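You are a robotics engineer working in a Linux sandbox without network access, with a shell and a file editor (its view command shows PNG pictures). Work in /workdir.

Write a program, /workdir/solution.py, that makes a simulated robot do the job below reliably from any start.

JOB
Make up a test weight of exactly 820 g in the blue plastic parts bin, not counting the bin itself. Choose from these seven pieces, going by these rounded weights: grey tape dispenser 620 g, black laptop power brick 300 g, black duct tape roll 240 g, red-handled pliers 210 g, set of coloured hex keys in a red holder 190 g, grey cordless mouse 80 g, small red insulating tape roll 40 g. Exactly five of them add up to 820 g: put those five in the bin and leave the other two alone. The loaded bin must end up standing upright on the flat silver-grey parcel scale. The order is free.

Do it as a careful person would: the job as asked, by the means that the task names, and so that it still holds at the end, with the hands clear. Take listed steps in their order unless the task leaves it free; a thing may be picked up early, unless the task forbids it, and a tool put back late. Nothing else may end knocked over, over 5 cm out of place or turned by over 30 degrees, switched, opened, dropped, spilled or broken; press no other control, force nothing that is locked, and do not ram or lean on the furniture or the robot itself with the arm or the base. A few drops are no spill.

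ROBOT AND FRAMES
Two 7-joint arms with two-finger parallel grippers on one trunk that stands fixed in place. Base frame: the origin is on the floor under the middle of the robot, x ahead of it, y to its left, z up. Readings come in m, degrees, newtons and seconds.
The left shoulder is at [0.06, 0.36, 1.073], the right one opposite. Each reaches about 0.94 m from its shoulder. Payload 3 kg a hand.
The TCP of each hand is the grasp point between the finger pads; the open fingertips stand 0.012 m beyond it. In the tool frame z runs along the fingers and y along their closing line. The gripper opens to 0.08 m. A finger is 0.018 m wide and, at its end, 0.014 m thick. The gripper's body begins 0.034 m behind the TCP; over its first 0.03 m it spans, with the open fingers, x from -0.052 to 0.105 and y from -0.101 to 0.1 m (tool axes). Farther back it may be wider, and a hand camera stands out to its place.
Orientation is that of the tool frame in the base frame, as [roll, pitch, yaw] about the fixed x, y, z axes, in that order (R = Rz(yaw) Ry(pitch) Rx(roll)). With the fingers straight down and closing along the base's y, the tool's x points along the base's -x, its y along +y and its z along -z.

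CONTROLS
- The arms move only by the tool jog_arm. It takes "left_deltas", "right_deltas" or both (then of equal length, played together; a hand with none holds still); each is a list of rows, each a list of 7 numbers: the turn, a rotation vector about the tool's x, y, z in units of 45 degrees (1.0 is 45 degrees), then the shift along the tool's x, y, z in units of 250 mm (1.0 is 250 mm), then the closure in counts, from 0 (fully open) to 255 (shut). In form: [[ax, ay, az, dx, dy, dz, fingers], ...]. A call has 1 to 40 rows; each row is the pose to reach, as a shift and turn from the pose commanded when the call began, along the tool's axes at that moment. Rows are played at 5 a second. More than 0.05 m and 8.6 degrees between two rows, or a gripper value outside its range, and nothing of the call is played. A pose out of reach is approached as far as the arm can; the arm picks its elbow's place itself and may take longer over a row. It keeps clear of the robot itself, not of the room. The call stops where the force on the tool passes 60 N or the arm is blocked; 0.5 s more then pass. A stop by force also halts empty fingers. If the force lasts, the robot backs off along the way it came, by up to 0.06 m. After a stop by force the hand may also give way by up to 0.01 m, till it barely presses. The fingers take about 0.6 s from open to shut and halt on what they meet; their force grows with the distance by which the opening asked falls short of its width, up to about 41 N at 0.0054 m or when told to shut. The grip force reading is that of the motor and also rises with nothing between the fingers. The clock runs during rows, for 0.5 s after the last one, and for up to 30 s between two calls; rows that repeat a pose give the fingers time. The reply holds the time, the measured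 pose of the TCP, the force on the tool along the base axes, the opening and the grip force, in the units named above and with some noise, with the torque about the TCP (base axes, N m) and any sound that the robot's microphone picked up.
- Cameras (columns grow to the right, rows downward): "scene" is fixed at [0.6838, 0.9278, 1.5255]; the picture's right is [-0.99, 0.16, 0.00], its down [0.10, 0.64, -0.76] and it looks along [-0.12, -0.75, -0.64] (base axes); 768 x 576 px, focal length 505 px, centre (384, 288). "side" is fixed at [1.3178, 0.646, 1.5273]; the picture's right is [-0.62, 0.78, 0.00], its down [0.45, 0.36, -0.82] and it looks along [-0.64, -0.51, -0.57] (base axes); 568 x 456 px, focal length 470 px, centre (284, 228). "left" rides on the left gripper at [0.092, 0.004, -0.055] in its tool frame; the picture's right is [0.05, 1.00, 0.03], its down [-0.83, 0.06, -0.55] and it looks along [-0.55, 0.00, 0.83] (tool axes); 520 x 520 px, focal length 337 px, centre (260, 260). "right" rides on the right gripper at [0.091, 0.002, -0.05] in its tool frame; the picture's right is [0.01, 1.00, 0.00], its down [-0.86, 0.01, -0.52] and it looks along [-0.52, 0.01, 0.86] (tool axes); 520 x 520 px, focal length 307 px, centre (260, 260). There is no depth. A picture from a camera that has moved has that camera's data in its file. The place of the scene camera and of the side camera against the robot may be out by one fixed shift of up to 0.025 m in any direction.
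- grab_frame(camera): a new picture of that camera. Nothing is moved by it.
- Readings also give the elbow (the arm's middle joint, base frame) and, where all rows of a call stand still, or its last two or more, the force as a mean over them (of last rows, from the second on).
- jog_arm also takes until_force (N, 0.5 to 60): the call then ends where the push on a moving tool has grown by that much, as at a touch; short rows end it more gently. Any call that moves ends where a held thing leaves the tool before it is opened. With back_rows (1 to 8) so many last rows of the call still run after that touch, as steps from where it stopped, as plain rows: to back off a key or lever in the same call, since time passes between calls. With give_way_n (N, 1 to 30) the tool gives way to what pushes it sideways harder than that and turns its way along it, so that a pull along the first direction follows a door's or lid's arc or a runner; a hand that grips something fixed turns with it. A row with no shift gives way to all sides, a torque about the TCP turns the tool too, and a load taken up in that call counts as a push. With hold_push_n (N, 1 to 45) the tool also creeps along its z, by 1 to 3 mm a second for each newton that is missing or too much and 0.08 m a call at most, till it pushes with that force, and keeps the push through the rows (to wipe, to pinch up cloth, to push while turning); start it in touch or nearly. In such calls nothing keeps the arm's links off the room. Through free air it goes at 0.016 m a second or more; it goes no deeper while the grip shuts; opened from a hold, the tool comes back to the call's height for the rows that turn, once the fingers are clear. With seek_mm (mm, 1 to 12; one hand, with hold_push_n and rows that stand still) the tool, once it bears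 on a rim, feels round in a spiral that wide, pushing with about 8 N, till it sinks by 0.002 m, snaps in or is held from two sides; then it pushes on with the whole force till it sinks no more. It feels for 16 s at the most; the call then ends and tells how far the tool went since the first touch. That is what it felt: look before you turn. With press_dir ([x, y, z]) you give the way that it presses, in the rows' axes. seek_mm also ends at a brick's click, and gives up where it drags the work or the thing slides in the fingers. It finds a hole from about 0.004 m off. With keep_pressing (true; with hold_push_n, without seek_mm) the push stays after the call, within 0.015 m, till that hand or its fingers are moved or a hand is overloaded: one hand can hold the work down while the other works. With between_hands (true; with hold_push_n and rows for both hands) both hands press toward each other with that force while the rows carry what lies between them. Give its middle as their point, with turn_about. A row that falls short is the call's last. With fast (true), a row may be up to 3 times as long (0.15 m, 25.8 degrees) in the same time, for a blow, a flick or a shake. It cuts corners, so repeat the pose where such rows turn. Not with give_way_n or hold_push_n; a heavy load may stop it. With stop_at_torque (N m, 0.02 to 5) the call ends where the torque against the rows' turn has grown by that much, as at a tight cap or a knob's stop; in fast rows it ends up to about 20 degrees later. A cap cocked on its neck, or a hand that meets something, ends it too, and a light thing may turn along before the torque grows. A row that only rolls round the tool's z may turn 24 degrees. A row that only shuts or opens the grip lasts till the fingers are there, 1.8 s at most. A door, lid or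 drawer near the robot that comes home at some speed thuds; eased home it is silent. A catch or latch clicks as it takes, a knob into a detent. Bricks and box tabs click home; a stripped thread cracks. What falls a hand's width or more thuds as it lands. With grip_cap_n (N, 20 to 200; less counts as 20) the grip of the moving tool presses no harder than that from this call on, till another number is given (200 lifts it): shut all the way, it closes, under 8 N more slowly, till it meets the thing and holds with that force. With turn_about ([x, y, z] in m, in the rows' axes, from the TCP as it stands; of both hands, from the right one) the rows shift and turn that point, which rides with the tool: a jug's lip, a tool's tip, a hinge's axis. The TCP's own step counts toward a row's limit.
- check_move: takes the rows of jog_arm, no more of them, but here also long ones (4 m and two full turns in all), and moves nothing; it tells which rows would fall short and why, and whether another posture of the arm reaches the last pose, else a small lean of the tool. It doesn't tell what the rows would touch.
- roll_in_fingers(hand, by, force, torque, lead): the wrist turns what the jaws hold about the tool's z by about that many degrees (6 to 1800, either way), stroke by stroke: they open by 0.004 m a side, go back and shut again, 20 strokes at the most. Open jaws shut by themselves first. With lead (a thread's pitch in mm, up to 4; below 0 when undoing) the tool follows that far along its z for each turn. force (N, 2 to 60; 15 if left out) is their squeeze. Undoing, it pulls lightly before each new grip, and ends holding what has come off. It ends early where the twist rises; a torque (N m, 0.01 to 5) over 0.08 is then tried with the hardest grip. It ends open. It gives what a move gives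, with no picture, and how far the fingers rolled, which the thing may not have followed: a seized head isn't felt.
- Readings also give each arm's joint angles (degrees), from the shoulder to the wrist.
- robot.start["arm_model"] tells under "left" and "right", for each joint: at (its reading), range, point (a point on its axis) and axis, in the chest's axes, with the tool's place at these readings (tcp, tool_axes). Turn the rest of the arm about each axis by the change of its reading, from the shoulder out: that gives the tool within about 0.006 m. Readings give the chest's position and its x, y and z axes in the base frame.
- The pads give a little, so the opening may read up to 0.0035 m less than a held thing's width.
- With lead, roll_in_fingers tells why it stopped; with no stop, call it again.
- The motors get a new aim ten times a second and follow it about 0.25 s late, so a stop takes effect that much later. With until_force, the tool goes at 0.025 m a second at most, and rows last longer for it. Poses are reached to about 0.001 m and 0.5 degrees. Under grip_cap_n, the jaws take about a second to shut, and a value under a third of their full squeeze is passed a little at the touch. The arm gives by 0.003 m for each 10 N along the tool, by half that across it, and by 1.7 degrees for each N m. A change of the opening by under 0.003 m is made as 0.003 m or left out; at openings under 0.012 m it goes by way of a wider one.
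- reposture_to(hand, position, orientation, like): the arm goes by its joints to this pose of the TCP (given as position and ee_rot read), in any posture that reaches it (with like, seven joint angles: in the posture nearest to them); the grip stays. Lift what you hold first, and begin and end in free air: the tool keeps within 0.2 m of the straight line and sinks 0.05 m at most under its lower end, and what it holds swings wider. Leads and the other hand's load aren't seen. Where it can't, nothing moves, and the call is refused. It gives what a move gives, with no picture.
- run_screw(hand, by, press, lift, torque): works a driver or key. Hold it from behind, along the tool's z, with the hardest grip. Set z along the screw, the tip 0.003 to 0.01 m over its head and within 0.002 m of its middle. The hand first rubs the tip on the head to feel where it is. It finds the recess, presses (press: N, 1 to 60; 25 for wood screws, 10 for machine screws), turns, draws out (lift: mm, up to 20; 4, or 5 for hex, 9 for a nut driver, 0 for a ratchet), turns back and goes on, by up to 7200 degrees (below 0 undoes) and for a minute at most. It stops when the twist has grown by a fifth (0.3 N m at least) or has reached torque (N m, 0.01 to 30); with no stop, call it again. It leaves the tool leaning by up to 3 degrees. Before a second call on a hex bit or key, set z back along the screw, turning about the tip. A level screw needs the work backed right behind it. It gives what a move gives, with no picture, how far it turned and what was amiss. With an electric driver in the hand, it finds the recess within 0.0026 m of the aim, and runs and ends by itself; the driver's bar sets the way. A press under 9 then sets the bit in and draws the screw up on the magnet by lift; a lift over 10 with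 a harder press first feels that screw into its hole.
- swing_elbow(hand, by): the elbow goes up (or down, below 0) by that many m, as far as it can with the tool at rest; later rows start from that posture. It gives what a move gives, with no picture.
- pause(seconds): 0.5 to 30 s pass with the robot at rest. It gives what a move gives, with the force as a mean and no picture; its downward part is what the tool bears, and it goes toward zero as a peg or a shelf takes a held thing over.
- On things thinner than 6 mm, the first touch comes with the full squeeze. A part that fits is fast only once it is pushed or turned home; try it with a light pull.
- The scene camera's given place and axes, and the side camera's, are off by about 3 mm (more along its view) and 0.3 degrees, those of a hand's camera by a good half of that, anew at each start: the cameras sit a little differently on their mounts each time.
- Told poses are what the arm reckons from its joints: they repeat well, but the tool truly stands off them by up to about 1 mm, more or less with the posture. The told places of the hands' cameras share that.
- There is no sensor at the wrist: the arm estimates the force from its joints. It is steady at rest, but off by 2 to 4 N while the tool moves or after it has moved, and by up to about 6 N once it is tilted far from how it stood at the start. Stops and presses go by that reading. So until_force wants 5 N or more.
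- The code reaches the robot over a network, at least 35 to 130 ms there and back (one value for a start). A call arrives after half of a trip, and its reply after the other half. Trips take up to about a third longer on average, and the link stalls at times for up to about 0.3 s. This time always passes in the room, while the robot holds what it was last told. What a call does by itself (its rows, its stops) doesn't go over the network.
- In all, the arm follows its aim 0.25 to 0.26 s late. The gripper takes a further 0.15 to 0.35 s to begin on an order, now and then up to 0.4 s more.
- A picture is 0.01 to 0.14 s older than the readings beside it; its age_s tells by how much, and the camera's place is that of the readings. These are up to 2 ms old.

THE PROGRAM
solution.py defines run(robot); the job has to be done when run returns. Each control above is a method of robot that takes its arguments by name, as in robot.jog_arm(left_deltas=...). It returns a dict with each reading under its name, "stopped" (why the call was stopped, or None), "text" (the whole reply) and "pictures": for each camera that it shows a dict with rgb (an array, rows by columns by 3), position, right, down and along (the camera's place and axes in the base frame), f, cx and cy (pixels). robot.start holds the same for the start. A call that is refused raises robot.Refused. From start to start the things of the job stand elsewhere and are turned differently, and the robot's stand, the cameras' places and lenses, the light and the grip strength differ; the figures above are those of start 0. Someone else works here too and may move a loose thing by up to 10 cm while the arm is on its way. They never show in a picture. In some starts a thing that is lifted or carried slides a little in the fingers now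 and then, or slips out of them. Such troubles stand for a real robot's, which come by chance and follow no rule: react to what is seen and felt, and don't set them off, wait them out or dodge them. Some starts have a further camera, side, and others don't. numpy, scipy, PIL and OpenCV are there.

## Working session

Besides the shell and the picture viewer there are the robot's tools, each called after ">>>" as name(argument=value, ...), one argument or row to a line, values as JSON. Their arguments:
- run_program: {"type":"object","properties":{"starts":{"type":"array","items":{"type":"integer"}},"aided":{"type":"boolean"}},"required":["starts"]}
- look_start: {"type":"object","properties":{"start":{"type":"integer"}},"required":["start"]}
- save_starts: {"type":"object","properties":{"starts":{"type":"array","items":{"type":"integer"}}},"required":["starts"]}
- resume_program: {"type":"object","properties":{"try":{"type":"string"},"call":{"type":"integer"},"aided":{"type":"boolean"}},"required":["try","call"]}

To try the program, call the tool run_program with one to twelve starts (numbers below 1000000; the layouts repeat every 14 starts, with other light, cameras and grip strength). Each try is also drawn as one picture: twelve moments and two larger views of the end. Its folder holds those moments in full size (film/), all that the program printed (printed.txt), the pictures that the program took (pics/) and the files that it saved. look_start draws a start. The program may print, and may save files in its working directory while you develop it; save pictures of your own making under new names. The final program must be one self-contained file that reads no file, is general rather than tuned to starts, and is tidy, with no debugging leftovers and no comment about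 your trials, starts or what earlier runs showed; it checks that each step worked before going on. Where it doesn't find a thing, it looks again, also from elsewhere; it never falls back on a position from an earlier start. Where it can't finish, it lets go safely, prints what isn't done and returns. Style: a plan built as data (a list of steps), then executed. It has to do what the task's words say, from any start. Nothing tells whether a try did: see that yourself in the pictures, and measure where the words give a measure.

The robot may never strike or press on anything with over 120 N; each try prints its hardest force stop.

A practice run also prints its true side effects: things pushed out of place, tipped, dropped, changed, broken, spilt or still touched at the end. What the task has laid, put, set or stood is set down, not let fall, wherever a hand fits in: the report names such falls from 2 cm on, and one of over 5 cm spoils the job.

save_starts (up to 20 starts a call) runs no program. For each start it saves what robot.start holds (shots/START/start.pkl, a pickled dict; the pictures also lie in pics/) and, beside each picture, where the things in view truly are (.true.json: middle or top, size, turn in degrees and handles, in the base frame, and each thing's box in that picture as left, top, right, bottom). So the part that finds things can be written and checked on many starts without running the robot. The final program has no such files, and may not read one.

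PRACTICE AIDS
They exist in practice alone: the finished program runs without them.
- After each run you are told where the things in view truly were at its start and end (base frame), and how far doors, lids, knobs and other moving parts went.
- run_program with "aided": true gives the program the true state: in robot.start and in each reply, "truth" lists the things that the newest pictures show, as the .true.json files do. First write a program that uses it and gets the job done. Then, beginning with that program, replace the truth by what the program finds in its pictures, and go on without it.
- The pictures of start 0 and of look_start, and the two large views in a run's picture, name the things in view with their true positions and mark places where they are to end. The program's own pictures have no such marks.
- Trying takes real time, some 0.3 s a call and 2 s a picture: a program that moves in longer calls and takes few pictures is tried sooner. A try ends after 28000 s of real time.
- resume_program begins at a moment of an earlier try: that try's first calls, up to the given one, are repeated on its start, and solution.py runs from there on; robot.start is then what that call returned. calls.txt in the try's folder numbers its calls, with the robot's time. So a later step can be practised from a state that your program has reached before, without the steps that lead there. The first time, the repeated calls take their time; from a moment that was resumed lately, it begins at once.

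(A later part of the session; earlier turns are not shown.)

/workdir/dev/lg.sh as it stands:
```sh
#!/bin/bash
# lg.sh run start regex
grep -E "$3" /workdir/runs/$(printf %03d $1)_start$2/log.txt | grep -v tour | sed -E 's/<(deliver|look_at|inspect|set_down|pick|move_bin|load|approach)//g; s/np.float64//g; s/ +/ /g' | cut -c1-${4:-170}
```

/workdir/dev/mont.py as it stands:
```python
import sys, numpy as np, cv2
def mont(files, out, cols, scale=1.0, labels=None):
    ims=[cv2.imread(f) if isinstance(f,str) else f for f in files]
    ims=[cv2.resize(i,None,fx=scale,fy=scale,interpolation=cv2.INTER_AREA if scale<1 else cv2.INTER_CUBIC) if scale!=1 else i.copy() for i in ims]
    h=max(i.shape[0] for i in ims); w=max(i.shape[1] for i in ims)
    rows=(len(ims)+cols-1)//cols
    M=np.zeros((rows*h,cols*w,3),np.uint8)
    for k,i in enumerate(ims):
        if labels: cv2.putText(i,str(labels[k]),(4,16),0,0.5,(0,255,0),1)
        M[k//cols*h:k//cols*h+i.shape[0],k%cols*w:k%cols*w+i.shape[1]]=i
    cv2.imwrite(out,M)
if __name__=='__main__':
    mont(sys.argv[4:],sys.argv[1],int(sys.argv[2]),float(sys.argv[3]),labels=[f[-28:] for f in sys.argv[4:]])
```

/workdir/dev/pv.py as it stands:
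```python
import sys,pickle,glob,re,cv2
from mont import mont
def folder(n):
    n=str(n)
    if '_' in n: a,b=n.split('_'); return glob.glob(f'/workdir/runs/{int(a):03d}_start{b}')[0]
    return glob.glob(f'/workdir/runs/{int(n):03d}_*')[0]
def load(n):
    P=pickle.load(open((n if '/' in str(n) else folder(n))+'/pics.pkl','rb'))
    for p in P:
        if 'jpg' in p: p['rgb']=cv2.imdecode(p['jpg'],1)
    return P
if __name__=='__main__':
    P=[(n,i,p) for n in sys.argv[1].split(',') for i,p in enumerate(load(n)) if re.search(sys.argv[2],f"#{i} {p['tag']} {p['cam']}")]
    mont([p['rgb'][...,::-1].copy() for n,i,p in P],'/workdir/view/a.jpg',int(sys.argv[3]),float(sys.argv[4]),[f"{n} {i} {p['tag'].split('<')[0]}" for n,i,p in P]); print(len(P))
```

>>> run_program(
  starts=[124,125,126,127,128,129,130,131],
  aided=true,
)

```text
start 124: the program ran to its end; ended at 988 s after 456 calls; force stops 0; side effects: none; picture: runs/024_start124/film.png
truly, at the start (base frame, m): laptop power brick middle [0.734, 0.116, 0.794], turned 148.0 degrees; parts bin middle [0.68, -0.063, 0.843], turned -70.0 degrees; hex key set middle [0.718, 0.307, 0.794], turned 10.0 degrees; pliers middle [0.682, 0.383, 0.788], turned 7.0 degrees; cordless mouse middle [0.575, 0.497, 0.798], turned 115.0 degrees; insulating tape middle [0.555, 0.153, 0.79], turned 49.0 degrees; parcel scale middle [0.75, -0.343, 0.789], turned 15.0 degrees
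truly, at the end (base frame, m): laptop power brick middle [0.738, -0.331, 0.816], turned 105.0 degrees; parts bin middle [0.745, -0.329, 0.861], turned 106.0 degrees; hex key set middle [0.803, -0.318, 0.816], turned -73.0 degrees; pliers middle [0.71, -0.33, 0.859], turned -162.0 degrees; cordless mouse middle [0.737, -0.338, 0.847], turned 15.0 degrees; insulating tape middle [0.81, -0.346, 0.84], turned 61.0 degrees; parcel scale middle [0.75, -0.343, 0.789], turned 15.0 degrees
truly, parts that move: sixteen amp breaker lever turns from -35 (shut) to 35 (open) degrees: -35 at the start, -35 to -35 on the way, -35 at the end; parcel scale tare button slides from 0 (shut) to 2 (open) mm: -0 at the start, -0 to -0 on the way, -0 at the end
Trying to put the power brick in the bin: it slipped out of the fingers.
Trying to put the pliers in the bin: it slipped out of the fingers.
Trying to put the pliers in the bin: it slipped out of the fingers.
The bin stands on the scale with the five pieces in it.

start 125: the program ran to its end; ended at 667 s after 299 calls; force stops 0; side effects: none; picture: runs/024_start125/film.png
truly, at the start (base frame, m): laptop power brick middle [0.675, 0.425, 0.79], turned 53.0 degrees; parts bin middle [0.639, -0.143, 0.838], turned -151.0 degrees; hex key set middle [0.705, 0.15, 0.79], turned -99.0 degrees; pliers middle [0.721, 0.272, 0.784], turned 8.0 degrees; cordless mouse middle [0.785, 0.08, 0.794], turned -47.0 degrees; insulating tape middle [0.596, 0.104, 0.785], turned -110.0 degrees; parcel scale middle [0.607, -0.444, 0.785], turned -104.0 degrees; parcel scale tare button middle [0.51, -0.476, 0.795], slid to -0.0 (shut 0.0, open 0.002)
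truly, at the end (base frame, m): laptop power brick middle [0.615, -0.455, 0.812], turned -15.0 degrees; parts bin middle [0.618, -0.448, 0.856], turned 165.0 degrees; hex key set middle [0.627, -0.389, 0.812], turned 165.0 degrees; pliers middle [0.606, -0.48, 0.857], turned -110.0 degrees; cordless mouse middle [0.612, -0.454, 0.843], turned -102.0 degrees; insulating tape middle [0.603, -0.382, 0.835], turned 154.0 degrees; parcel scale middle [0.607, -0.444, 0.785], turned -104.0 degrees; parcel scale tare button middle [0.51, -0.476, 0.795], slid to -0.0 (shut 0.0, open 0.002)
truly, parts that move: parcel scale tare button slides from 0 (shut) to 2 (open) mm: -0 at the start, -0 to -0 on the way, -0 at the end; sixteen amp breaker lever turns from -35 (shut) to 35 (open) degrees: -35 at the start, -35 to -35 on the way, -35 at the end
The bin stands on the scale with the five pieces in it.

start 126: the program ran to its end; ended at 682 s after 303 calls; force stops 0; side effects: none; picture: runs/024_start126/film.png
truly, at the start (base frame, m): laptop power brick middle [0.651, 0.527, 0.797], turned 94.0 degrees; parts bin middle [0.703, -0.151, 0.846], turned 113.0 degrees; hex key set middle [0.692, 0.223, 0.798], turned 176.0 degrees; pliers middle [0.731, 0.37, 0.791], turned 67.0 degrees; cordless mouse middle [0.82, 0.117, 0.802], turned 42.0 degrees; insulating tape middle [0.681, 0.09, 0.793], turned -102.0 degrees; parcel scale middle [0.827, -0.428, 0.793], turned -172.0 degrees; lid middle [0.968, -0.161, 0.994], turned 15.0 degrees; parcel scale tare button middle [0.761, -0.351, 0.803], slid to -0.0 (shut 0.0, open 0.002)
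truly, at the end (base frame, m): laptop power brick middle [0.798, -0.462, 0.819], turned 120.0 degrees; parts bin middle [0.803, -0.458, 0.864], turned 121.0 degrees; hex key set middle [0.859, -0.431, 0.82], turned 121.0 degrees; pliers middle [0.763, -0.459, 0.842], turned -129.0 degrees; cordless mouse middle [0.819, -0.459, 0.851], turned -155.0 degrees; insulating tape middle [0.88, -0.452, 0.843], turned -118.0 degrees; parcel scale middle [0.827, -0.428, 0.793], turned -172.0 degrees
truly, parts that move: parcel scale tare button slides from 0 (shut) to 2 (open) mm: -0 at the start, -0 to -0 on the way, -0 at the end; sixteen amp breaker lever turns from -35 (shut) to 35 (open) degrees: -35 at the start, -35 to -35 on the way, -35 at the end
The bin stands on the scale with the five pieces in it.

start 127: the program ran to its end; ended at 664 s after 300 calls; force stops 0; side effects: none; picture: runs/024_start127/film.png
truly, at the start (base frame, m): laptop power brick middle [0.769, 0.183, 0.8], turned -157.0 degrees; parts bin middle [0.673, -0.136, 0.849], turned 104.0 degrees; hex key set middle [0.648, 0.246, 0.8], turned 29.0 degrees; pliers middle [0.662, 0.326, 0.794], turned 8.0 degrees; cordless mouse middle [0.686, 0.59, 0.804], turned -20.0 degrees; insulating tape middle [0.624, 0.095, 0.796], turned 70.0 degrees; parcel scale middle [0.775, -0.369, 0.795], turned -136.0 degrees; lid middle [0.541, 0.439, 0.996], turned -81.0 degrees; water bottle middle [0.541, 0.439, 0.893], turned -81.0 degrees
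truly, at the end (base frame, m): laptop power brick middle [0.779, -0.383, 0.822], turned 134.0 degrees; parts bin middle [0.783, -0.378, 0.867], turned 134.0 degrees; hex key set middle [0.831, -0.34, 0.822], turned -46.0 degrees; pliers middle [0.751, -0.397, 0.862], turned -133.0 degrees; cordless mouse middle [0.78, -0.386, 0.854], turned 44.0 degrees; insulating tape middle [0.844, -0.356, 0.846], turned 104.0 degrees; parcel scale middle [0.775, -0.369, 0.795], turned -136.0 degrees; lid middle [0.541, 0.439, 0.996], turned -81.0 degrees; water bottle middle [0.541, 0.439, 0.893], turned -81.0 degrees; parcel scale tare button middle [0.676, -0.346, 0.805], slid to -0.0 (shut 0.0, open 0.002); sixteen amp breaker lever middle [0.757, 0.464, 0.87], turned to -35.0 degrees (shut -35.0, open 35.0); light switch rocker middle [0.114, -0.727, 1.199], turned to 7.0 degrees (shut -7.0, open 7.0)
truly, parts that move: parcel scale tare button slides from 0 (shut) to 2 (open) mm: -0 at the start, -0 to -0 on the way, -0 at the end; light switch rocker turns from -7 (shut) to 7 (open) degrees: 7 at the start, 7 to 7 on the way, 7 at the end; sixteen amp breaker lever turns from -35 (shut) to 35 (open) degrees: -35 at the start, -35 to -35 on the way, -35 at the end
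The bin stands on the scale with the five pieces in it.

start 128: the program ran to its end; ended at 670 s after 305 calls; force stops 0; side effects: none; picture: runs/024_start128/film.png
truly, at the start (base frame, m): laptop power brick middle [0.696, 0.188, 0.789], turned -148.0 degrees; parts bin middle [0.708, -0.163, 0.837], turned 2.0 degrees; hex key set middle [0.816, 0.076, 0.789], turned 31.0 degrees; pliers middle [0.709, 0.292, 0.783], turned 3.0 degrees; cordless mouse middle [0.773, 0.486, 0.793], turned 2.0 degrees; insulating tape middle [0.654, 0.047, 0.784], turned -31.0 degrees; parcel scale middle [0.663, -0.484, 0.784], turned -88.0 degrees
truly, at the end (base frame, m): laptop power brick middle [0.68, -0.464, 0.811], turned -176.0 degrees; parts bin middle [0.679, -0.471, 0.855], turned 3.0 degrees; hex key set middle [0.676, -0.533, 0.811], turned 4.0 degrees; pliers middle [0.7, -0.435, 0.835], turned 111.0 degrees; cordless mouse middle [0.677, -0.485, 0.842], turned -85.0 degrees; insulating tape middle [0.652, -0.546, 0.834], turned -107.0 degrees; parcel scale middle [0.663, -0.484, 0.784], turned -88.0 degrees; lid middle [0.647, 0.684, 0.985], turned -26.0 degrees; parcel scale tare button middle [0.58, -0.543, 0.794], slid to -0.0 (shut 0.0, open 0.002); water bottle middle [0.647, 0.684, 0.881], turned -26.0 degrees
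truly, parts that move: parcel scale tare button slides from 0 (shut) to 2 (open) mm: -0 at the start, -0 to -0 on the way, -0 at the end; sixteen amp breaker lever turns from -35 (shut) to 35 (open) degrees: -35 at the start, -35 to -35 on the way, -35 at the end
The bin stands on the scale with the five pieces in it.

start 129: the program ran to its end; ended at 669 s after 295 calls; force stops 0; side effects: none; picture: runs/024_start129/film.png
truly, at the start (base frame, m): laptop power brick middle [0.698, 0.102, 0.785], turned -23.0 degrees; parts bin middle [0.639, -0.278, 0.833], turned -34.0 degrees; hex key set middle [0.785, 0.425, 0.785], turned -38.0 degrees; pliers middle [0.728, 0.232, 0.779], turned 165.0 degrees; cordless mouse middle [0.812, -0.005, 0.789], turned -108.0 degrees; insulating tape middle [0.61, -0.004, 0.78], turned 82.0 degrees; parcel scale middle [0.684, -0.561, 0.78], turned 165.0 degrees; parcel scale tare button middle [0.653, -0.464, 0.79], slid to -0.0 (shut 0.0, open 0.002)
truly, at the end (base frame, m): laptop power brick middle [0.673, -0.571, 0.807], turned -106.0 degrees; parts bin middle [0.679, -0.572, 0.851], turned 74.0 degrees; hex key set middle [0.738, -0.595, 0.807], turned -106.0 degrees; pliers middle [0.65, -0.545, 0.829], turned -178.0 degrees; cordless mouse middle [0.69, -0.587, 0.838], turned 158.0 degrees; insulating tape middle [0.743, -0.627, 0.83], turned 80.0 degrees; parcel scale middle [0.684, -0.561, 0.78], turned 165.0 degrees; lid middle [0.653, 0.585, 0.981], turned -85.0 degrees; water bottle middle [0.653, 0.585, 0.877], turned -85.0 degrees; parcel scale tare button middle [0.653, -0.464, 0.79], slid to -0.0 (shut 0.0, open 0.002)
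truly, parts that move: parcel scale tare button slides from 0 (shut) to 2 (open) mm: -0 at the start, -0 to -0 on the way, -0 at the end; sixteen amp breaker lever turns from -35 (shut) to 35 (open) degrees: -35 at the start, -35 to -35 on the way, -35 at the end
The bin stands on the scale with the five pieces in it.

start 130: the program ran to its end; ended at 919 s after 424 calls; force stops 0; side effects: none; picture: runs/024_start130/film.png
truly, at the start (base frame, m): laptop power brick middle [0.721, 0.437, 0.797], turned -120.0 degrees; parts bin middle [0.708, -0.223, 0.846], turned 2.0 degrees; hex key set middle [0.839, 0.051, 0.797], turned -104.0 degrees; pliers middle [0.716, 0.234, 0.791], turned -162.0 degrees; cordless mouse middle [0.708, 0.15, 0.801], turned -80.0 degrees; insulating tape middle [0.656, 0.029, 0.793], turned 19.0 degrees; parcel scale middle [0.737, -0.49, 0.792], turned -56.0 degrees
truly, at the end (base frame, m): laptop power brick middle [0.744, -0.472, 0.819], turned -138.0 degrees; parts bin middle [0.749, -0.478, 0.864], turned 42.0 degrees; hex key set middle [0.783, -0.528, 0.819], turned -139.0 degrees; pliers middle [0.73, -0.442, 0.859], turned 132.0 degrees; cordless mouse middle [0.739, -0.476, 0.85], turned 130.0 degrees; insulating tape middle [0.765, -0.544, 0.843], turned -29.0 degrees; parcel scale middle [0.737, -0.49, 0.792], turned -56.0 degrees; light bulb box middle [0.617, 0.675, 0.842], turned 19.0 degrees
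truly, parts that move: sixteen amp breaker lever turns from -35 (shut) to 35 (open) degrees: -35 at the start, -35 to -35 on the way, -35 at the end; parcel scale tare button slides from 0 (shut) to 2 (open) mm: -0 at the start, -0 to -0 on the way, -0 at the end
Trying to put the power brick in the bin: it slipped out of the fingers.
Trying to put the pliers in the bin: it slipped out of the fingers.
The bin stands on the scale with the five pieces in it.

start 131: the program ran to its end; ended at 1080 s after 507 calls; force stops 0; side effects: none; picture: runs/024_start131/film.png
truly, at the start (base frame, m): laptop power brick middle [0.684, 0.465, 0.785], turned 0.0 degrees; parts bin middle [0.654, -0.197, 0.834], turned 107.0 degrees; hex key set middle [0.807, -0.01, 0.786], turned 107.0 degrees; pliers middle [0.705, 0.237, 0.779], turned 90.0 degrees; cordless mouse middle [0.78, 0.157, 0.79], turned 170.0 degrees; insulating tape middle [0.614, -0.061, 0.781], turned 72.0 degrees; parcel scale middle [0.734, -0.456, 0.781], turned 8.0 degrees
truly, at the end (base frame, m): laptop power brick middle [0.728, -0.446, 0.807], turned -82.0 degrees; parts bin middle [0.736, -0.445, 0.852], turned 99.0 degrees; hex key set middle [0.796, -0.44, 0.808], turned 97.0 degrees; pliers middle [0.697, -0.447, 0.85], turned -171.0 degrees; cordless mouse middle [0.729, -0.451, 0.839], turned -170.0 degrees; insulating tape middle [0.803, -0.47, 0.831], turned 86.0 degrees; parcel scale middle [0.734, -0.456, 0.781], turned 8.0 degrees
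truly, parts that move: sixteen amp breaker lever turns from -35 (shut) to 35 (open) degrees: -35 at the start, -35 to -35 on the way, -35 at the end; parcel scale tare button slides from 0 (shut) to 2 (open) mm: -0 at the start, -0 to -0 on the way, -0 at the end
Trying to put the hex keys in the bin: it slipped out of the fingers.
Trying to put the pliers in the bin: it slipped out of the fingers.
Trying to put the pliers in the bin: it slipped out of the fingers.
Trying to put the pliers in the bin: it slipped out of the fingers.
The bin stands on the scale with the five pieces in it.
```

```bash
cd /workdir/dev && for s in 124 130 131; do echo == $s; grep -E "## (grasp|propped|loaded) pliers|pliers.*(left the tool|thud|the held)|>>>|pic.* (lift|pick).* pliers" ../runs/024_start$s/log.txt | sed -E 's/ J \[[^]]*\]//; s/ +/ /g' | cut -c1-190; done
```

```text
== 124
>>> Trying to put the power brick in the bin: it slipped out of the fingers.
 ## grasp pliers 0.326 left [-0.005 0. 0.015] [-0. 0. 0.] 0.062 (array([ 0.648, -0.064]), -90)
310 pic#94 l pick<load pliers true in tool [4.3, -8.2, -8.2] yaw -0 tilt 1 at [0.682, 0.383, 0.788] 7.0
311 t691 l lift<load pliers [676.8, 390.7, 826.3] F [-1.1, 0.1, 0.9] gap 0.0396 0.1 E389 STOP stopped in row 4 (left hand): the held t
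>>> Trying to put the pliers in the bin: it slipped out of the fingers.
 ## grasp pliers 0.326 left [-0.005 0. 0.015] [-0. 0. 0.] 0.062 (array([ 0.648, -0.064]), -90)
358 pic#112 l pick<load pliers true in tool [4.3, -8.0, -8.4] yaw -0 tilt 1 at [0.68, 0.382, 0.788] 7.0
360 pic#113 l lift<load pliers true in tool [4.7, -7.4, -8.5] yaw -0 tilt 1 at [0.68, 0.383, 0.817] 7.0
 ## grasp pliers 0.0 right [-0.066 0. 0.016] [180. 0. 30.] 0.07 None
378 pic#117 r pick<load pliers true in tool [-53.5, 7.9, -41.0] yaw 179 tilt 1 at [0.64, -0.062, 0.788] -90.0
381 pic#118 r lift<put_in<load pliers true in tool [-53.7, 8.2, -41.2] yaw 180 tilt 55 at [0.64, -0.105, 0.885] -90.0
382 t833 r travel<deliver<put_in pliers [660.5, -119.4, 970.4] F [0.0, -2.1, 1.2] gap 0.0166 0.0 E385 STOP stopped in row 4 (right hand): the held 
>>> Trying to put the pliers in the bin: it slipped out of the fingers.
 ## grasp pliers 0.055 right [-0.066 0. 0.016] [180. 0. 30.] 0.07 None
438 pic#136 r pick<load pliers true in tool [-52.6, 8.2, -40.4] yaw 179 tilt 1 at [0.633, -0.062, 0.788] -101.0
441 pic#137 r lift<put_in<load pliers true in tool [-53.0, 7.6, -40.5] yaw -179 tilt 54 at [0.625, -0.105, 0.887] -100.0
 ## loaded pliers at [ 0.731 -0.333 0.803] -164 err [ 18.3 4.6 -48.4] -2 in bin [ -9. -34. 60.] tilt 33 1.28
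>>> The bin stands on the scale with the five pieces in it.
== 130
>>> Trying to put the power brick in the bin: it slipped out of the fingers.
 ## grasp pliers 0.348 left [-0.005 0. 0.015] [180. 0. 0.] 0.062 (array([ 0.68 , -0.064]), 90)
333 pic#100 l pick<load pliers true in tool [-3.2, 7.4, -7.8] yaw 180 tilt 1 at [0.716, 0.234, 0.791] -162.0
335 pic#101 l lift<load pliers true in tool [-3.2, 7.9, -8.0] yaw 180 tilt 1 at [0.716, 0.234, 0.821] -162.0
336 t734 l travel<deliver<set_down pliers [706.8, 126.1, 828.1] F [-1.0, 0.0, -0.9] gap 0.0394 0.0 E292 STOP stopped in row 7 (left hand): the held t
>>> Trying to put the pliers in the bin: it slipped out of the fingers.
 ## grasp pliers 0.343 left [-0.005 0. 0.015] [180. 0. 0.] 0.062 (array([ 0.68 , -0.064]), 90)
386 pic#119 l pick<load pliers true in tool [-2.2, 7.3, -7.2] yaw 180 tilt 1 at [0.712, 0.177, 0.791] 174.0
388 pic#120 l lift<load pliers true in tool [-2.6, 8.2, -7.4] yaw 180 tilt 1 at [0.712, 0.178, 0.821] 174.0
 ## grasp pliers 0.008 right [-0.066 0. 0.016] [ -0. 0. -20.] 0.07 None
405 pic#124 r pick<load pliers true in tool [55.6, -9.6, -29.2] yaw -2 tilt 1 at [0.687, -0.067, 0.791] 89.0
408 pic#125 r lift<put_in<load pliers true in tool [55.2, -8.8, -31.3] yaw -2 tilt 54 at [0.685, -0.023, 0.892] 89.0
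 ## loaded pliers at [ 0.738 -0.466 0.806] 132 err [ 14. -18.2 -45.4] -0 in bin [-10. -39. 57.] tilt 36 1.085
>>> The bin stands on the scale with the five pieces in it.
== 131
>>> Trying to put the hex keys in the bin: it slipped out of the fingers.
 ## grasp pliers 0.403 left [-0.005 0. 0.015] [180. 0. 0.] 0.062 (array([ 0.68 , -0.064]), -30)
310 pic#95 l pick<load pliers true in tool [-4.5, 8.0, -8.3] yaw -180 tilt 1 at [0.705, 0.237, 0.779] 90.0
312 pic#96 l lift<load pliers true in tool [-4.6, 7.4, -7.9] yaw -180 tilt 1 at [0.705, 0.237, 0.809] 90.0
 ## grasp pliers 0.009 right [-0.066 0. 0.016] [180. 0. 30.] 0.07 None
331 pic#100 r pick<load pliers true in tool [-52.1, 7.7, -39.9] yaw 179 tilt 1 at [0.676, -0.071, 0.779] -31.0
332 t720 r lift<put_in<load pliers [659.7, -51.9, 878.4] F [-0.8, 0.6, -0.1] gap 0.0 45.3 E337 STOP stopped in row 9 (right hand): the held 
>>> Trying to put the pliers in the bin: it slipped out of the fingers.
 ## grasp pliers 0.005 right [-0.066 0. 0.016] [180. 0. 30.] 0.07 None
386 pic#118 r pick<load pliers true in tool [-52.4, 7.8, -40.6] yaw 179 tilt 1 at [0.668, -0.072, 0.779] -40.0
387 t828 r lift<put_in<load pliers [641.7, -40.9, 857.1] F [0.3, 0.1, 1.1] gap 0.0 49.4 E303 STOP stopped in row 7 (right hand): the held 
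>>> Trying to put the pliers in the bin: it slipped out of the fingers.
 ## grasp pliers 0.005 right [-0.066 0. 0.016] [180. 0. 30.] 0.07 None
437 pic#136 r pick<load pliers true in tool [-52.4, 8.0, -40.3] yaw 179 tilt 1 at [0.666, -0.074, 0.779] -41.0
438 t932 r lift<put_in<load pliers [656.7, -56.9, 883.6] F [-0.6, 0.9, 0.6] gap 0.0 3.0 E326 STOP stopped in row 10 (right hand): the held
>>> Trying to put the pliers in the bin: it slipped out of the fingers.
 ## grasp pliers 0.005 right [-0.066 0. 0.016] [180. 0. 30.] 0.07 None
491 pic#154 r pick<load pliers true in tool [-52.1, 8.0, -40.5] yaw 179 tilt 1 at [0.66, -0.077, 0.779] -41.0
494 pic#155 r lift<put_in<load pliers true in tool [-52.6, 8.9, -40.0] yaw 178 tilt 54 at [0.693, -0.107, 0.878] -42.0
 ## loaded pliers at [ 0.723 -0.449 0.794] -171 err [ 24.7 5.9 -48.4] -0 in bin [ -4. -39. 60.] tilt 37 1.232
>>> The bin stands on the scale with the five pieces in it.
```

```bash
cd /workdir/dev && grep -E "^(32[7-9]|33[0-3]|38[4-8]|43[5-9]|48[9]|49[0-9]) " ../runs/024_start131/log.txt | sed -E 's/ J \[[^]]*\]//; s/ +/ /g' | cut -c1-170; grep "survey pliers" ../runs/024_start131/log.txt | head -3; python3 pv.py 24_131 '^#(99|100|118|136|154|155) ' 3 0.8
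```

```text
327 t712 r travel<approach<load pliers [624.1, -31.3, 847.8] F [0.5, 0.0, 1.1] gap 0.07 0.1 E265 
328 pic#99 r approach<load pliers true in tool [-21.9, 8.5, -91.9] yaw 180 tilt 1 at [0.676, -0.071, 0.779] -30.0
329 t716 r pick<load pliers [623.9, -31.4, 787.7] F [-0.2, -0.4, 1.8] gap 0.07 0.1 E250 
330 t718 r pick<load pliers [623.8, -31.4, 787.6] F [-0.4, -0.1, 2.0] gap 0.0538 67.3 E250 
331 pic#100 r pick<load pliers true in tool [-52.1, 7.7, -39.9] yaw 179 tilt 1 at [0.676, -0.071, 0.779] -31.0
332 t720 r lift<put_in<load pliers [659.7, -51.9, 878.4] F [-0.8, 0.6, -0.1] gap 0.0 45.3 E337 STOP stopped in row 9 (right hand): the held 
333 t721 r recover pliers [659.8, -51.9, 878.5] F [-0.1, 0.3, 0.3] gap 0.0 45.0 E337 
384 t823 r pick<load pliers [621.9, -24.4, 787.8] F [0.8, -0.5, 1.3] gap 0.0697 0.0 E224 
385 t825 r pick<load pliers [621.9, -24.5, 787.7] F [0.1, -0.5, 1.3] gap 0.0538 67.1 E224 
386 pic#118 r pick<load pliers true in tool [-52.4, 7.8, -40.6] yaw 179 tilt 1 at [0.668, -0.072, 0.779] -40.0
387 t828 r lift<put_in<load pliers [641.7, -40.9, 857.1] F [0.3, 0.1, 1.1] gap 0.0 49.4 E303 STOP stopped in row 7 (right hand): the held 
388 t829 r recover pliers [641.8, -40.9, 857.1] F [0.2, 0.0, 0.9] gap 0.0 49.3 E303 
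435 t928 r pick<load pliers [621.3, -25.1, 787.9] F [0.6, 0.1, 1.7] gap 0.0697 0.0 E221 
436 t930 r pick<load pliers [621.4, -25.4, 787.8] F [0.6, 0.2, 1.3] gap 0.0538 66.5 E221 
437 pic#136 r pick<load pliers true in tool [-52.4, 8.0, -40.3] yaw 179 tilt 1 at [0.666, -0.074, 0.779] -41.0
438 t932 r lift<put_in<load pliers [656.7, -56.9, 883.6] F [-0.6, 0.9, 0.6] gap 0.0 3.0 E326 STOP stopped in row 10 (right hand): the held
439 t933 r recover pliers [656.7, -56.9, 883.6] F [-0.9, 0.9, 0.9] gap 0.0 37.8 E326 
489 t1036 r pick<load pliers [615.3, -28.7, 787.9] F [0.6, 0.6, 1.5] gap 0.0699 0.1 E216 
490 t1038 r pick<load pliers [615.2, -28.7, 788.0] F [0.9, 0.8, 1.4] gap 0.0538 66.8 E216 
491 pic#154 r pick<load pliers true in tool [-52.1, 8.0, -40.5] yaw 179 tilt 1 at [0.66, -0.077, 0.779] -41.0
492 t1041 r lift<put_in<load pliers [674.9, -81.0, 907.2] F [-1.2, 0.8, -1.4] gap 0.0539 67.1 E347 
493 t1043 r lift<put_in<load pliers [675.1, -80.3, 936.4] F [-0.5, 1.5, -2.1] gap 0.0539 66.9 E346 
494 pic#155 r lift<put_in<load pliers true in tool [-52.6, 8.9, -40.0] yaw 178 tilt 54 at [0.693, -0.107, 0.878] -42.0
495 t1049 r travel<deliver<put_in pliers [709.7, -452.3, 1085.3] F [-0.5, 2.6, -1.0] gap 0.0536 66.2 E385 
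496 t1050 r travel<deliver<put_in pliers [710.1, -451.6, 1090.1] F [-0.2, 0.9, -2.5] gap 0.0536 65.4 E385 
497 pic#156 r deliver<put_in<load pliers true in tool [-52.3, 9.2, -42.2] yaw 179 tilt 54 at [0.679, -0.447, 1.03] -172.0
498 t1057 r deliver<put_in<load pliers [710.3, -451.0, 928.5] F [0.2, 0.1, -0.8] gap 0.0536 65.8 E406 
499 t1062 r deliver<put_in<load pliers [750.7, -444.6, 902.7] F [-0.4, -0.1, -2.2] gap 0.0536 65.6 E394 STOP stopped in row 23 (right hand): the forc
  ## survey pliers at [0.698 0.237 0.771] 90 err [1.3 0.3 0.5] -0 1.361
  ## survey pliers at [0.698 0.236 0.772] 90 err [ 0.9 -0.5  0.6] 0 1.511
  ## survey pliers at [0.698 0.237 0.772] 90 err [ 0.9 -0.   0.6] 0 1.51
6
```

View /workdir/view/a.jpg

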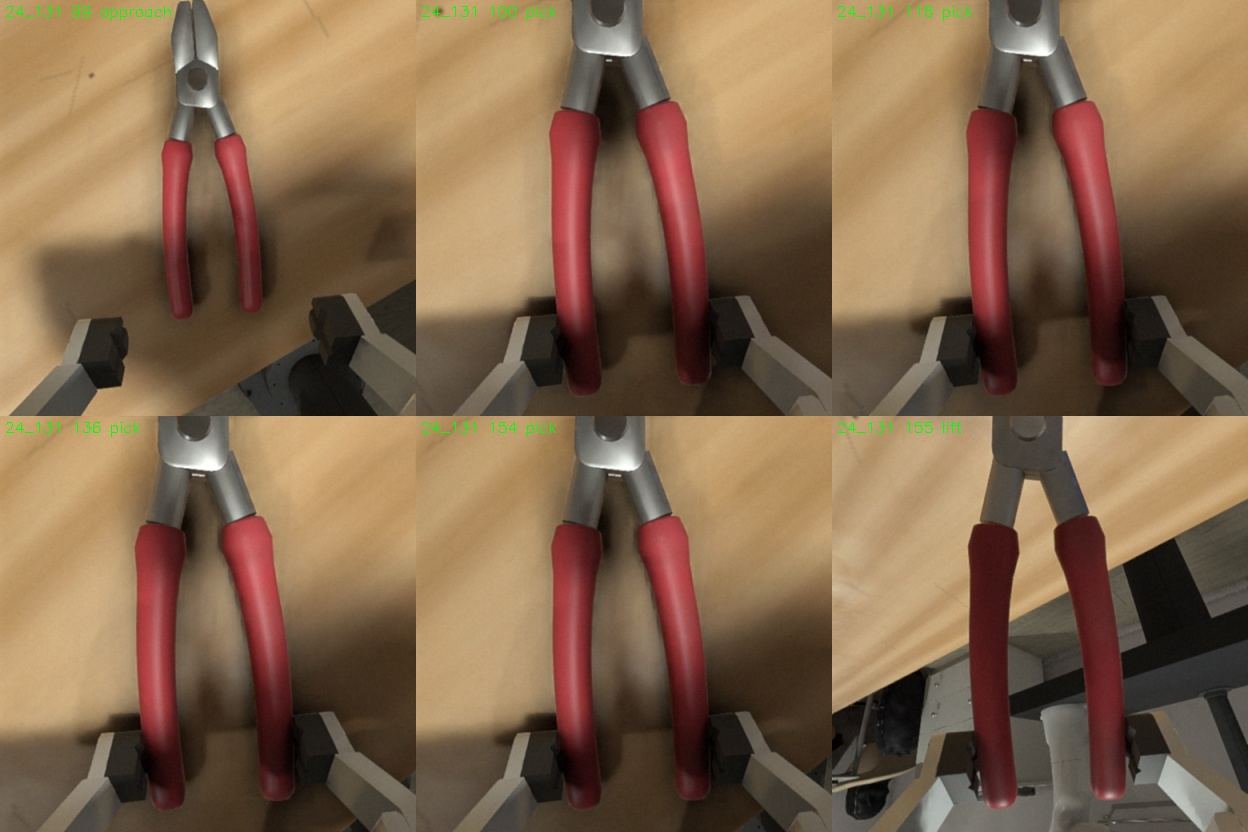

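```bash
cd /workdir/runs && for d in 01[2-58-9]_* 02*; do grep -E "STOP.*the held" $d/log.txt | sed -E "s/ J \[[^]]*\]//; s/\[[^]]*\] F \[[^]]*\]//; s/E[0-9]+ +STOP stopped in//; s/\(.*//; s/<load//; s/travel<deliver</t-/; s/ +/ /g; s/^/$d /" ; done | awk '{print $1,$4,$5,$6,$8,$9,$11}' | sed 's/start//' | column -c 200; echo; for d in 01[2-58-9]_* 02*; do echo -n "$d:$(grep -E 'lift<put_in<load pliers \[' $d/log.txt | tail -1 | sed -E 's/.*gap ([0-9.]+) ([0-9.]+).*/\2/') "; done | sed 's/start//g'
```

```text
012_0: 012_1: 012_41: 012_6: 013_0: 013_1: 013_11: 013_12: 013_3: 013_4: 013_6: 013_7: 014_0: 014_1: 014_11: 014_2: 014_4: 014_5: 014_8: 014_9: 015_0: 015_1: 015_12: 015_13: 015_2: 015_4: 015_5: 015_9: 018_0:39.2 018_10:31.9 018_11:26.8 018_13:46.3 018_3:49.1 018_5:39.0 018_7:43.3 018_9:38.8 019_100:20.6 019_101:22.8 019_102: 019_103: 019_104:47.8 019_105: 019_106: 019_107:32.7 019_108:28.1 019_109: 019_110:61.4 019_111:54.7 020_108: 021_102:22.6 021_103: 021_105:35.1 021_106:26.3 021_107:34.7 021_108:27.3 021_109:37.5 022_101:23.4 022_102:22.5 022_103:34.7 022_106:25.9 022_112:40.9 022_113:59.2 022_114:64.3 022_116:36.1 023_117:62.3 023_118:31.0 023_119:55.0 023_120:66.9 023_121:29.0 023_122:23.8 023_123:63.6 023_124: 024_124:43.4 024_125:62.4 024_126:45.5 024_127:47.8 024_128:52.2 024_129:41.2 024_130:36.9 024_131:66.9 bash: column: command not found
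grep: 020_start108/log.txt: No such file or directory
grep: 020_start108/log.txt: No such file or directory
```

```bash
cd /workdir/runs && for d in 01[89]_* 02[1-9]*; do grep -E "STOP.*the held" $d/log.txt | sed -E "s/ J \[[^]]*\]//; s/\[[^]]*\] F \[[^]]*\]//; s/E[0-9]+ //; s/STOP stopped in//; s/\(.*//; s/<load//; s/travel<deliver</t-/; s/ +/ /g; s/^/$d /" ; done | awk '{print $1,$4,$5,$6,$8,$9,"r"$11}' | sed 's/start//' | paste - - - 
```

```text
018_10 r travel<put_in mouse 0.0 24.9 r9	018_10 r lift<put_in tape 0.0512 0.1 r4	018_5 r lift keys 0.0 29.9 r4
018_5 r travel<put_in tape 0.0273 0.1 r9	018_5 r travel<put_in tape 0.0414 0.1 r9	019_101 r lift<move_bin bin 0.0 16.0 r4
019_101 r travel<set_down<move_bin bin 0.0 16.7 r5	019_101 r lift<put_in tape 0.0514 0.0 r4	019_101 r travel<put_in tape 0.0021 0.0 r7
019_101 l travel<set_down pliers 0.0 13.2 r3	019_102 r travel<set_down keys 0.0305 0.0 r8	019_107 l lift keys 0.0 27.3 r4
019_107 r travel<put_in tape 0.0076 0.0 r12	019_107 l recover pliers 0.0 0.1 r3	019_108 r lift<put_in pliers 0.0299 0.1 r10
021_102 r lift<put_in mouse 0.0 18.4 r4	021_102 r t-put_in tape 0.0266 0.0 r18	021_103 r t-put_in brick 0.0 14.2 r12
021_103 r lift<put_in keys 0.026 0.0 r4	021_103 r t-put_in keys 0.0 26.4 r6	021_103 l t-set_down mouse 0.0 22.0 r8
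021_106 r lift<put_in mouse 0.0457 0.0 r4	021_107 l t-set_down keys 0.0 26.9 r15	021_107 r t-put_in tape 0.0083 0.1 r8
021_107 r lift<put_in pliers 0.0 22.9 r7	021_107 r lift<put_in pliers 0.0 27.9 r7	021_108 l t-set_down keys 0.026 0.1 r6
022_101 l t-set_down keys 0.0 16.3 r3	022_101 r t-put_in pliers 0.0259 0.1 r8	022_102 l lift keys 0.0336 0.1 r4
022_102 l lift mouse 0.0456 0.1 r4	022_102 l t-set_down mouse 0.0344 0.0 r5	022_103 l t-set_down brick 0.0 26.6 r7
022_103 r t-put_in keys 0.0 26.0 r3	022_103 l t-set_down mouse 0.0 25.3 r5	022_103 r t-put_in mouse 0.0 0.0 r12
022_106 r t-put_in tape 0.0 19.5 r18	022_106 l t-set_down pliers 0.0 20.1 r9	022_116 l t-set_down pliers 0.0392 0.1 r16
022_116 r lift<put_in pliers 0.0 23.4 r9	023_117 r t-put_in keys 0.0 47.7 r9	023_121 r t-put_in brick 0.0 20.8 r7
023_123 l t-set_down mouse 0.046 0.0 r5	023_124 l t-set_down pliers 0.04 0.0 r10	024_124 l lift brick 0.0385 0.1 r4
024_124 l lift pliers 0.0396 0.1 r4	024_124 r t-put_in pliers 0.0166 0.0 r4	024_130 r lift<put_in brick 0.0417 0.1 r4
024_130 l t-set_down pliers 0.0394 0.0 r7	024_131 r t-put_in keys 0.0 50.0 r8	024_131 r lift<put_in pliers 0.0 45.3 r9
024_131 r lift<put_in pliers 0.0 49.4 r7	024_131 r lift<put_in pliers 0.0 3.0 r10	
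```

```bash
cd /workdir/dev && ./lg.sh 22 106 "## (grasp|loaded) tape|>>>|the held" 170; ./lg.sh 21 102 "## (grasp|loaded) tape|>>>|the held" 170;  ./lg.sh 22 103 "## (grasp|loaded) mouse|the held" 170 | tail -3
```

```text
 ## grasp tape 0.0 right [0. 0. 0.018] [80. 0. 16.] 0.078 None
218 t481 r travel<put_in tape [746.7, -320.0, 968.8] F [-2.5, -1.1, 1.8] gap 0.0 19.5 E332 J [6, 32, 1, 88, -18, 64, -71] STOP stopped in row 18 (right hand): the held ('
>>> Trying to put the insulating tape in the bin: it slipped out of the fingers.
 ## loaded tape at [ 0.811 -0.47 0.833] 90 err [ 73.2 -185. 62.3] -83 in bin [-152. -11. -8.] tilt 0 0.0
 ## grasp tape 0.068 right [0. 0. 0.018] [-80. 0. 0.] 0.078 None
 ## loaded tape at [ 0.811 -0.47 0.833] 90 err [ 0.2 -4. 12.3] 107 in bin [29. 62. 41.] tilt 0 0.867
296 t625 l travel pliers [688.8, 109.3, 817.1] F [-0.2, 0.9, -1.4] gap 0.0 20.1 E274 J [17, 42, 5, 97, -5, 42, -21] STOP stopped in row 9 (left hand): the held t
>>> Trying to put the pliers in the bin: it slipped out of the fingers.
>>> The bin stands on the scale with the five pieces in it.
237 t525 r lift<put_in mouse [671.6, -100.6, 831.7] F [0.0, -1.4, 2.6] gap 0.0 18.4 E275 J [12, 53, 17, 73, -15, 79, 2] STOP stopped in row 4 (right hand): the held 
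>>> Trying to put the mouse in the bin: it slipped out of the fingers.
>>> Trying to put the mouse in the bin: the mouse cannot be brought to a good place.
>>> Trying to put the mouse in the bin: the mouse cannot be brought to a good place.
>>> Trying to put the mouse in the bin: the mouse cannot be brought to a good place.
>>> Trying to put the mouse in the bin: the mouse cannot be brought to a good place.
>>> Trying to put the mouse in the bin: the mouse cannot be brought to a good place.
>>> Trying to put the mouse in the bin: the mouse cannot be brought to a good place.
 ## grasp tape 0.0 right [0. 0. 0.018] [80. 0. 16.] 0.078 None
837 t1733 r travel<put_in tape [723.2, -352.2, 979.5] F [-0.7, -0.6, 1.7] gap 0.0266 0.0 E332 J [10, 32, -8, 86, -7, 73, -44] STOP stopped in row 18 (right hand): the hel
>>> Trying to put the insulating tape in the bin: it slipped out of the fingers.
 ## loaded tape at [ 0.755 -0.551 0.844] 34 err [ 28.2 -206.7 39.9] 6 in bin [ -59. -125. 12.] tilt 90 0.0
 ## grasp tape on edge 4.57 right [0. 0. 0.074] [94.01 0. 0. ] 0 (array([ 0.727, -0.264]), 26)
>>> Trying to put the insulating tape in the bin: the right arm stopped short (stopped in row 9 (right hand): the force on the tool passed its limit at 60 N (the readings
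 ## loaded tape at [ 0.755 -0.552 0.844] 33 err [ 28.4 -208.1 39.9] 5 in bin [ -57. -129. 12.] tilt 90 0.0
 ## grasp tape on edge 3.57 right [0. 0. 0.074] [93.008 0. 0. ] 0 (array([ 0.727, -0.264]), 27)
 ## grasp tape on edge 3.498 right [-0. 0.004 0.076] [ 91.504 0. -20. ] 0 (array([ 0.727, -0.263]), 28)
 ## grasp tape on edge 3.591 right [0. 0. 0.074] [-88.496 0. 0. ] 0 (array([ 0.727, -0.264]), 28)
 ## grasp tape on edge 3.666 right [0.001 0.004 0.076] [ 71.504 0. -20. ] 0 (array([ 0.727, -0.264]), 28)
 ## grasp tape on edge 3.519 right [-0. 0.004 0.076] [-88.496 -0. 20. ] 0 (array([ 0.728, -0.263]), 28)
 ## grasp tape on edge 4.415 right [ 0. -0. 0.077] [92.005 -0. 35. ] 0 (array([ 0.727, -0.264]), 28)
>>> Trying to put the insulating tape in the bin: the right arm stopped short (out of reach).
 ## loaded tape at [ 0.754 -0.553 0.844] 31 err [ 26.9 -208.8 39.9] 3 in bin [ -52. -131. 12.] tilt 90 0.031
 ## grasp tape on edge 3.564 right [ 0. -0. 0.077] [93.008 -0. 35. ] 0 (array([ 0.727, -0.264]), 27)
>>> Trying to put the insulating tape in the bin: the right arm stopped short (out of reach).
 ## loaded tape at [ 0.752 -0.553 0.844] 30 err [ 25.4 -208.5 39.9] 2 in bin [ -50. -131. 12.] tilt 90 0.069
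 ## grasp tape on edge 3.564 right [ 0. -0. 0.077] [91.504 0. 35. ] 0 (array([ 0.727, -0.264]), 28)
>>> Trying to put the insulating tape in the bin: the right arm stopped short (out of reach).
 ## loaded tape at [ 0.751 -0.552 0.844] 30 err [ 23.8 -208.2 39.9] 2 in bin [ -50. -131. 12.] tilt 90 0.182
 ## grasp tape on edge 3.565 right [ 0. -0. 0.077] [91.504 -0. 35. ] 0 (array([ 0.727, -0.264]), 28)
>>> Trying to put the insulating tape in the bin: the right arm stopped short (out of reach).
 ## loaded tape at [ 0.751 -0.552 0.844] 30 err [ 24.4 -207.7 39.9] 2 in bin [ -50. -131. 12.] tilt 90 0.182
 ## grasp tape on edge 3.564 right [ 0. -0. 0.077] [93.509 -0. 35. ] 0 (array([ 0.727, -0.263]), 26)
>>> Trying to put the insulating tape in the bin: the right arm stopped short (out of reach).
>>> Not done: put the mouse in the bin; put the insulating tape in the bin.
493 t1001 r travel<put_in mouse [705.0, -249.0, 869.3] F [-1.5, 0.7, 2.7] gap 0.0 0.0 E309 J [12, 32, 2, 106, -33, 43, -77] STOP stopped in row 12 (right hand): the held
 ## grasp mouse 0.001 right [-0.008 0. 0.018] [-0. 0. 22.] 0.073 None
 ## loaded mouse at [ 0.721 -0.451 0.826] 99 err [-0.1 1.9 5.3] -180 in bin [ 7. -9. 49.] tilt 0 0.828
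```

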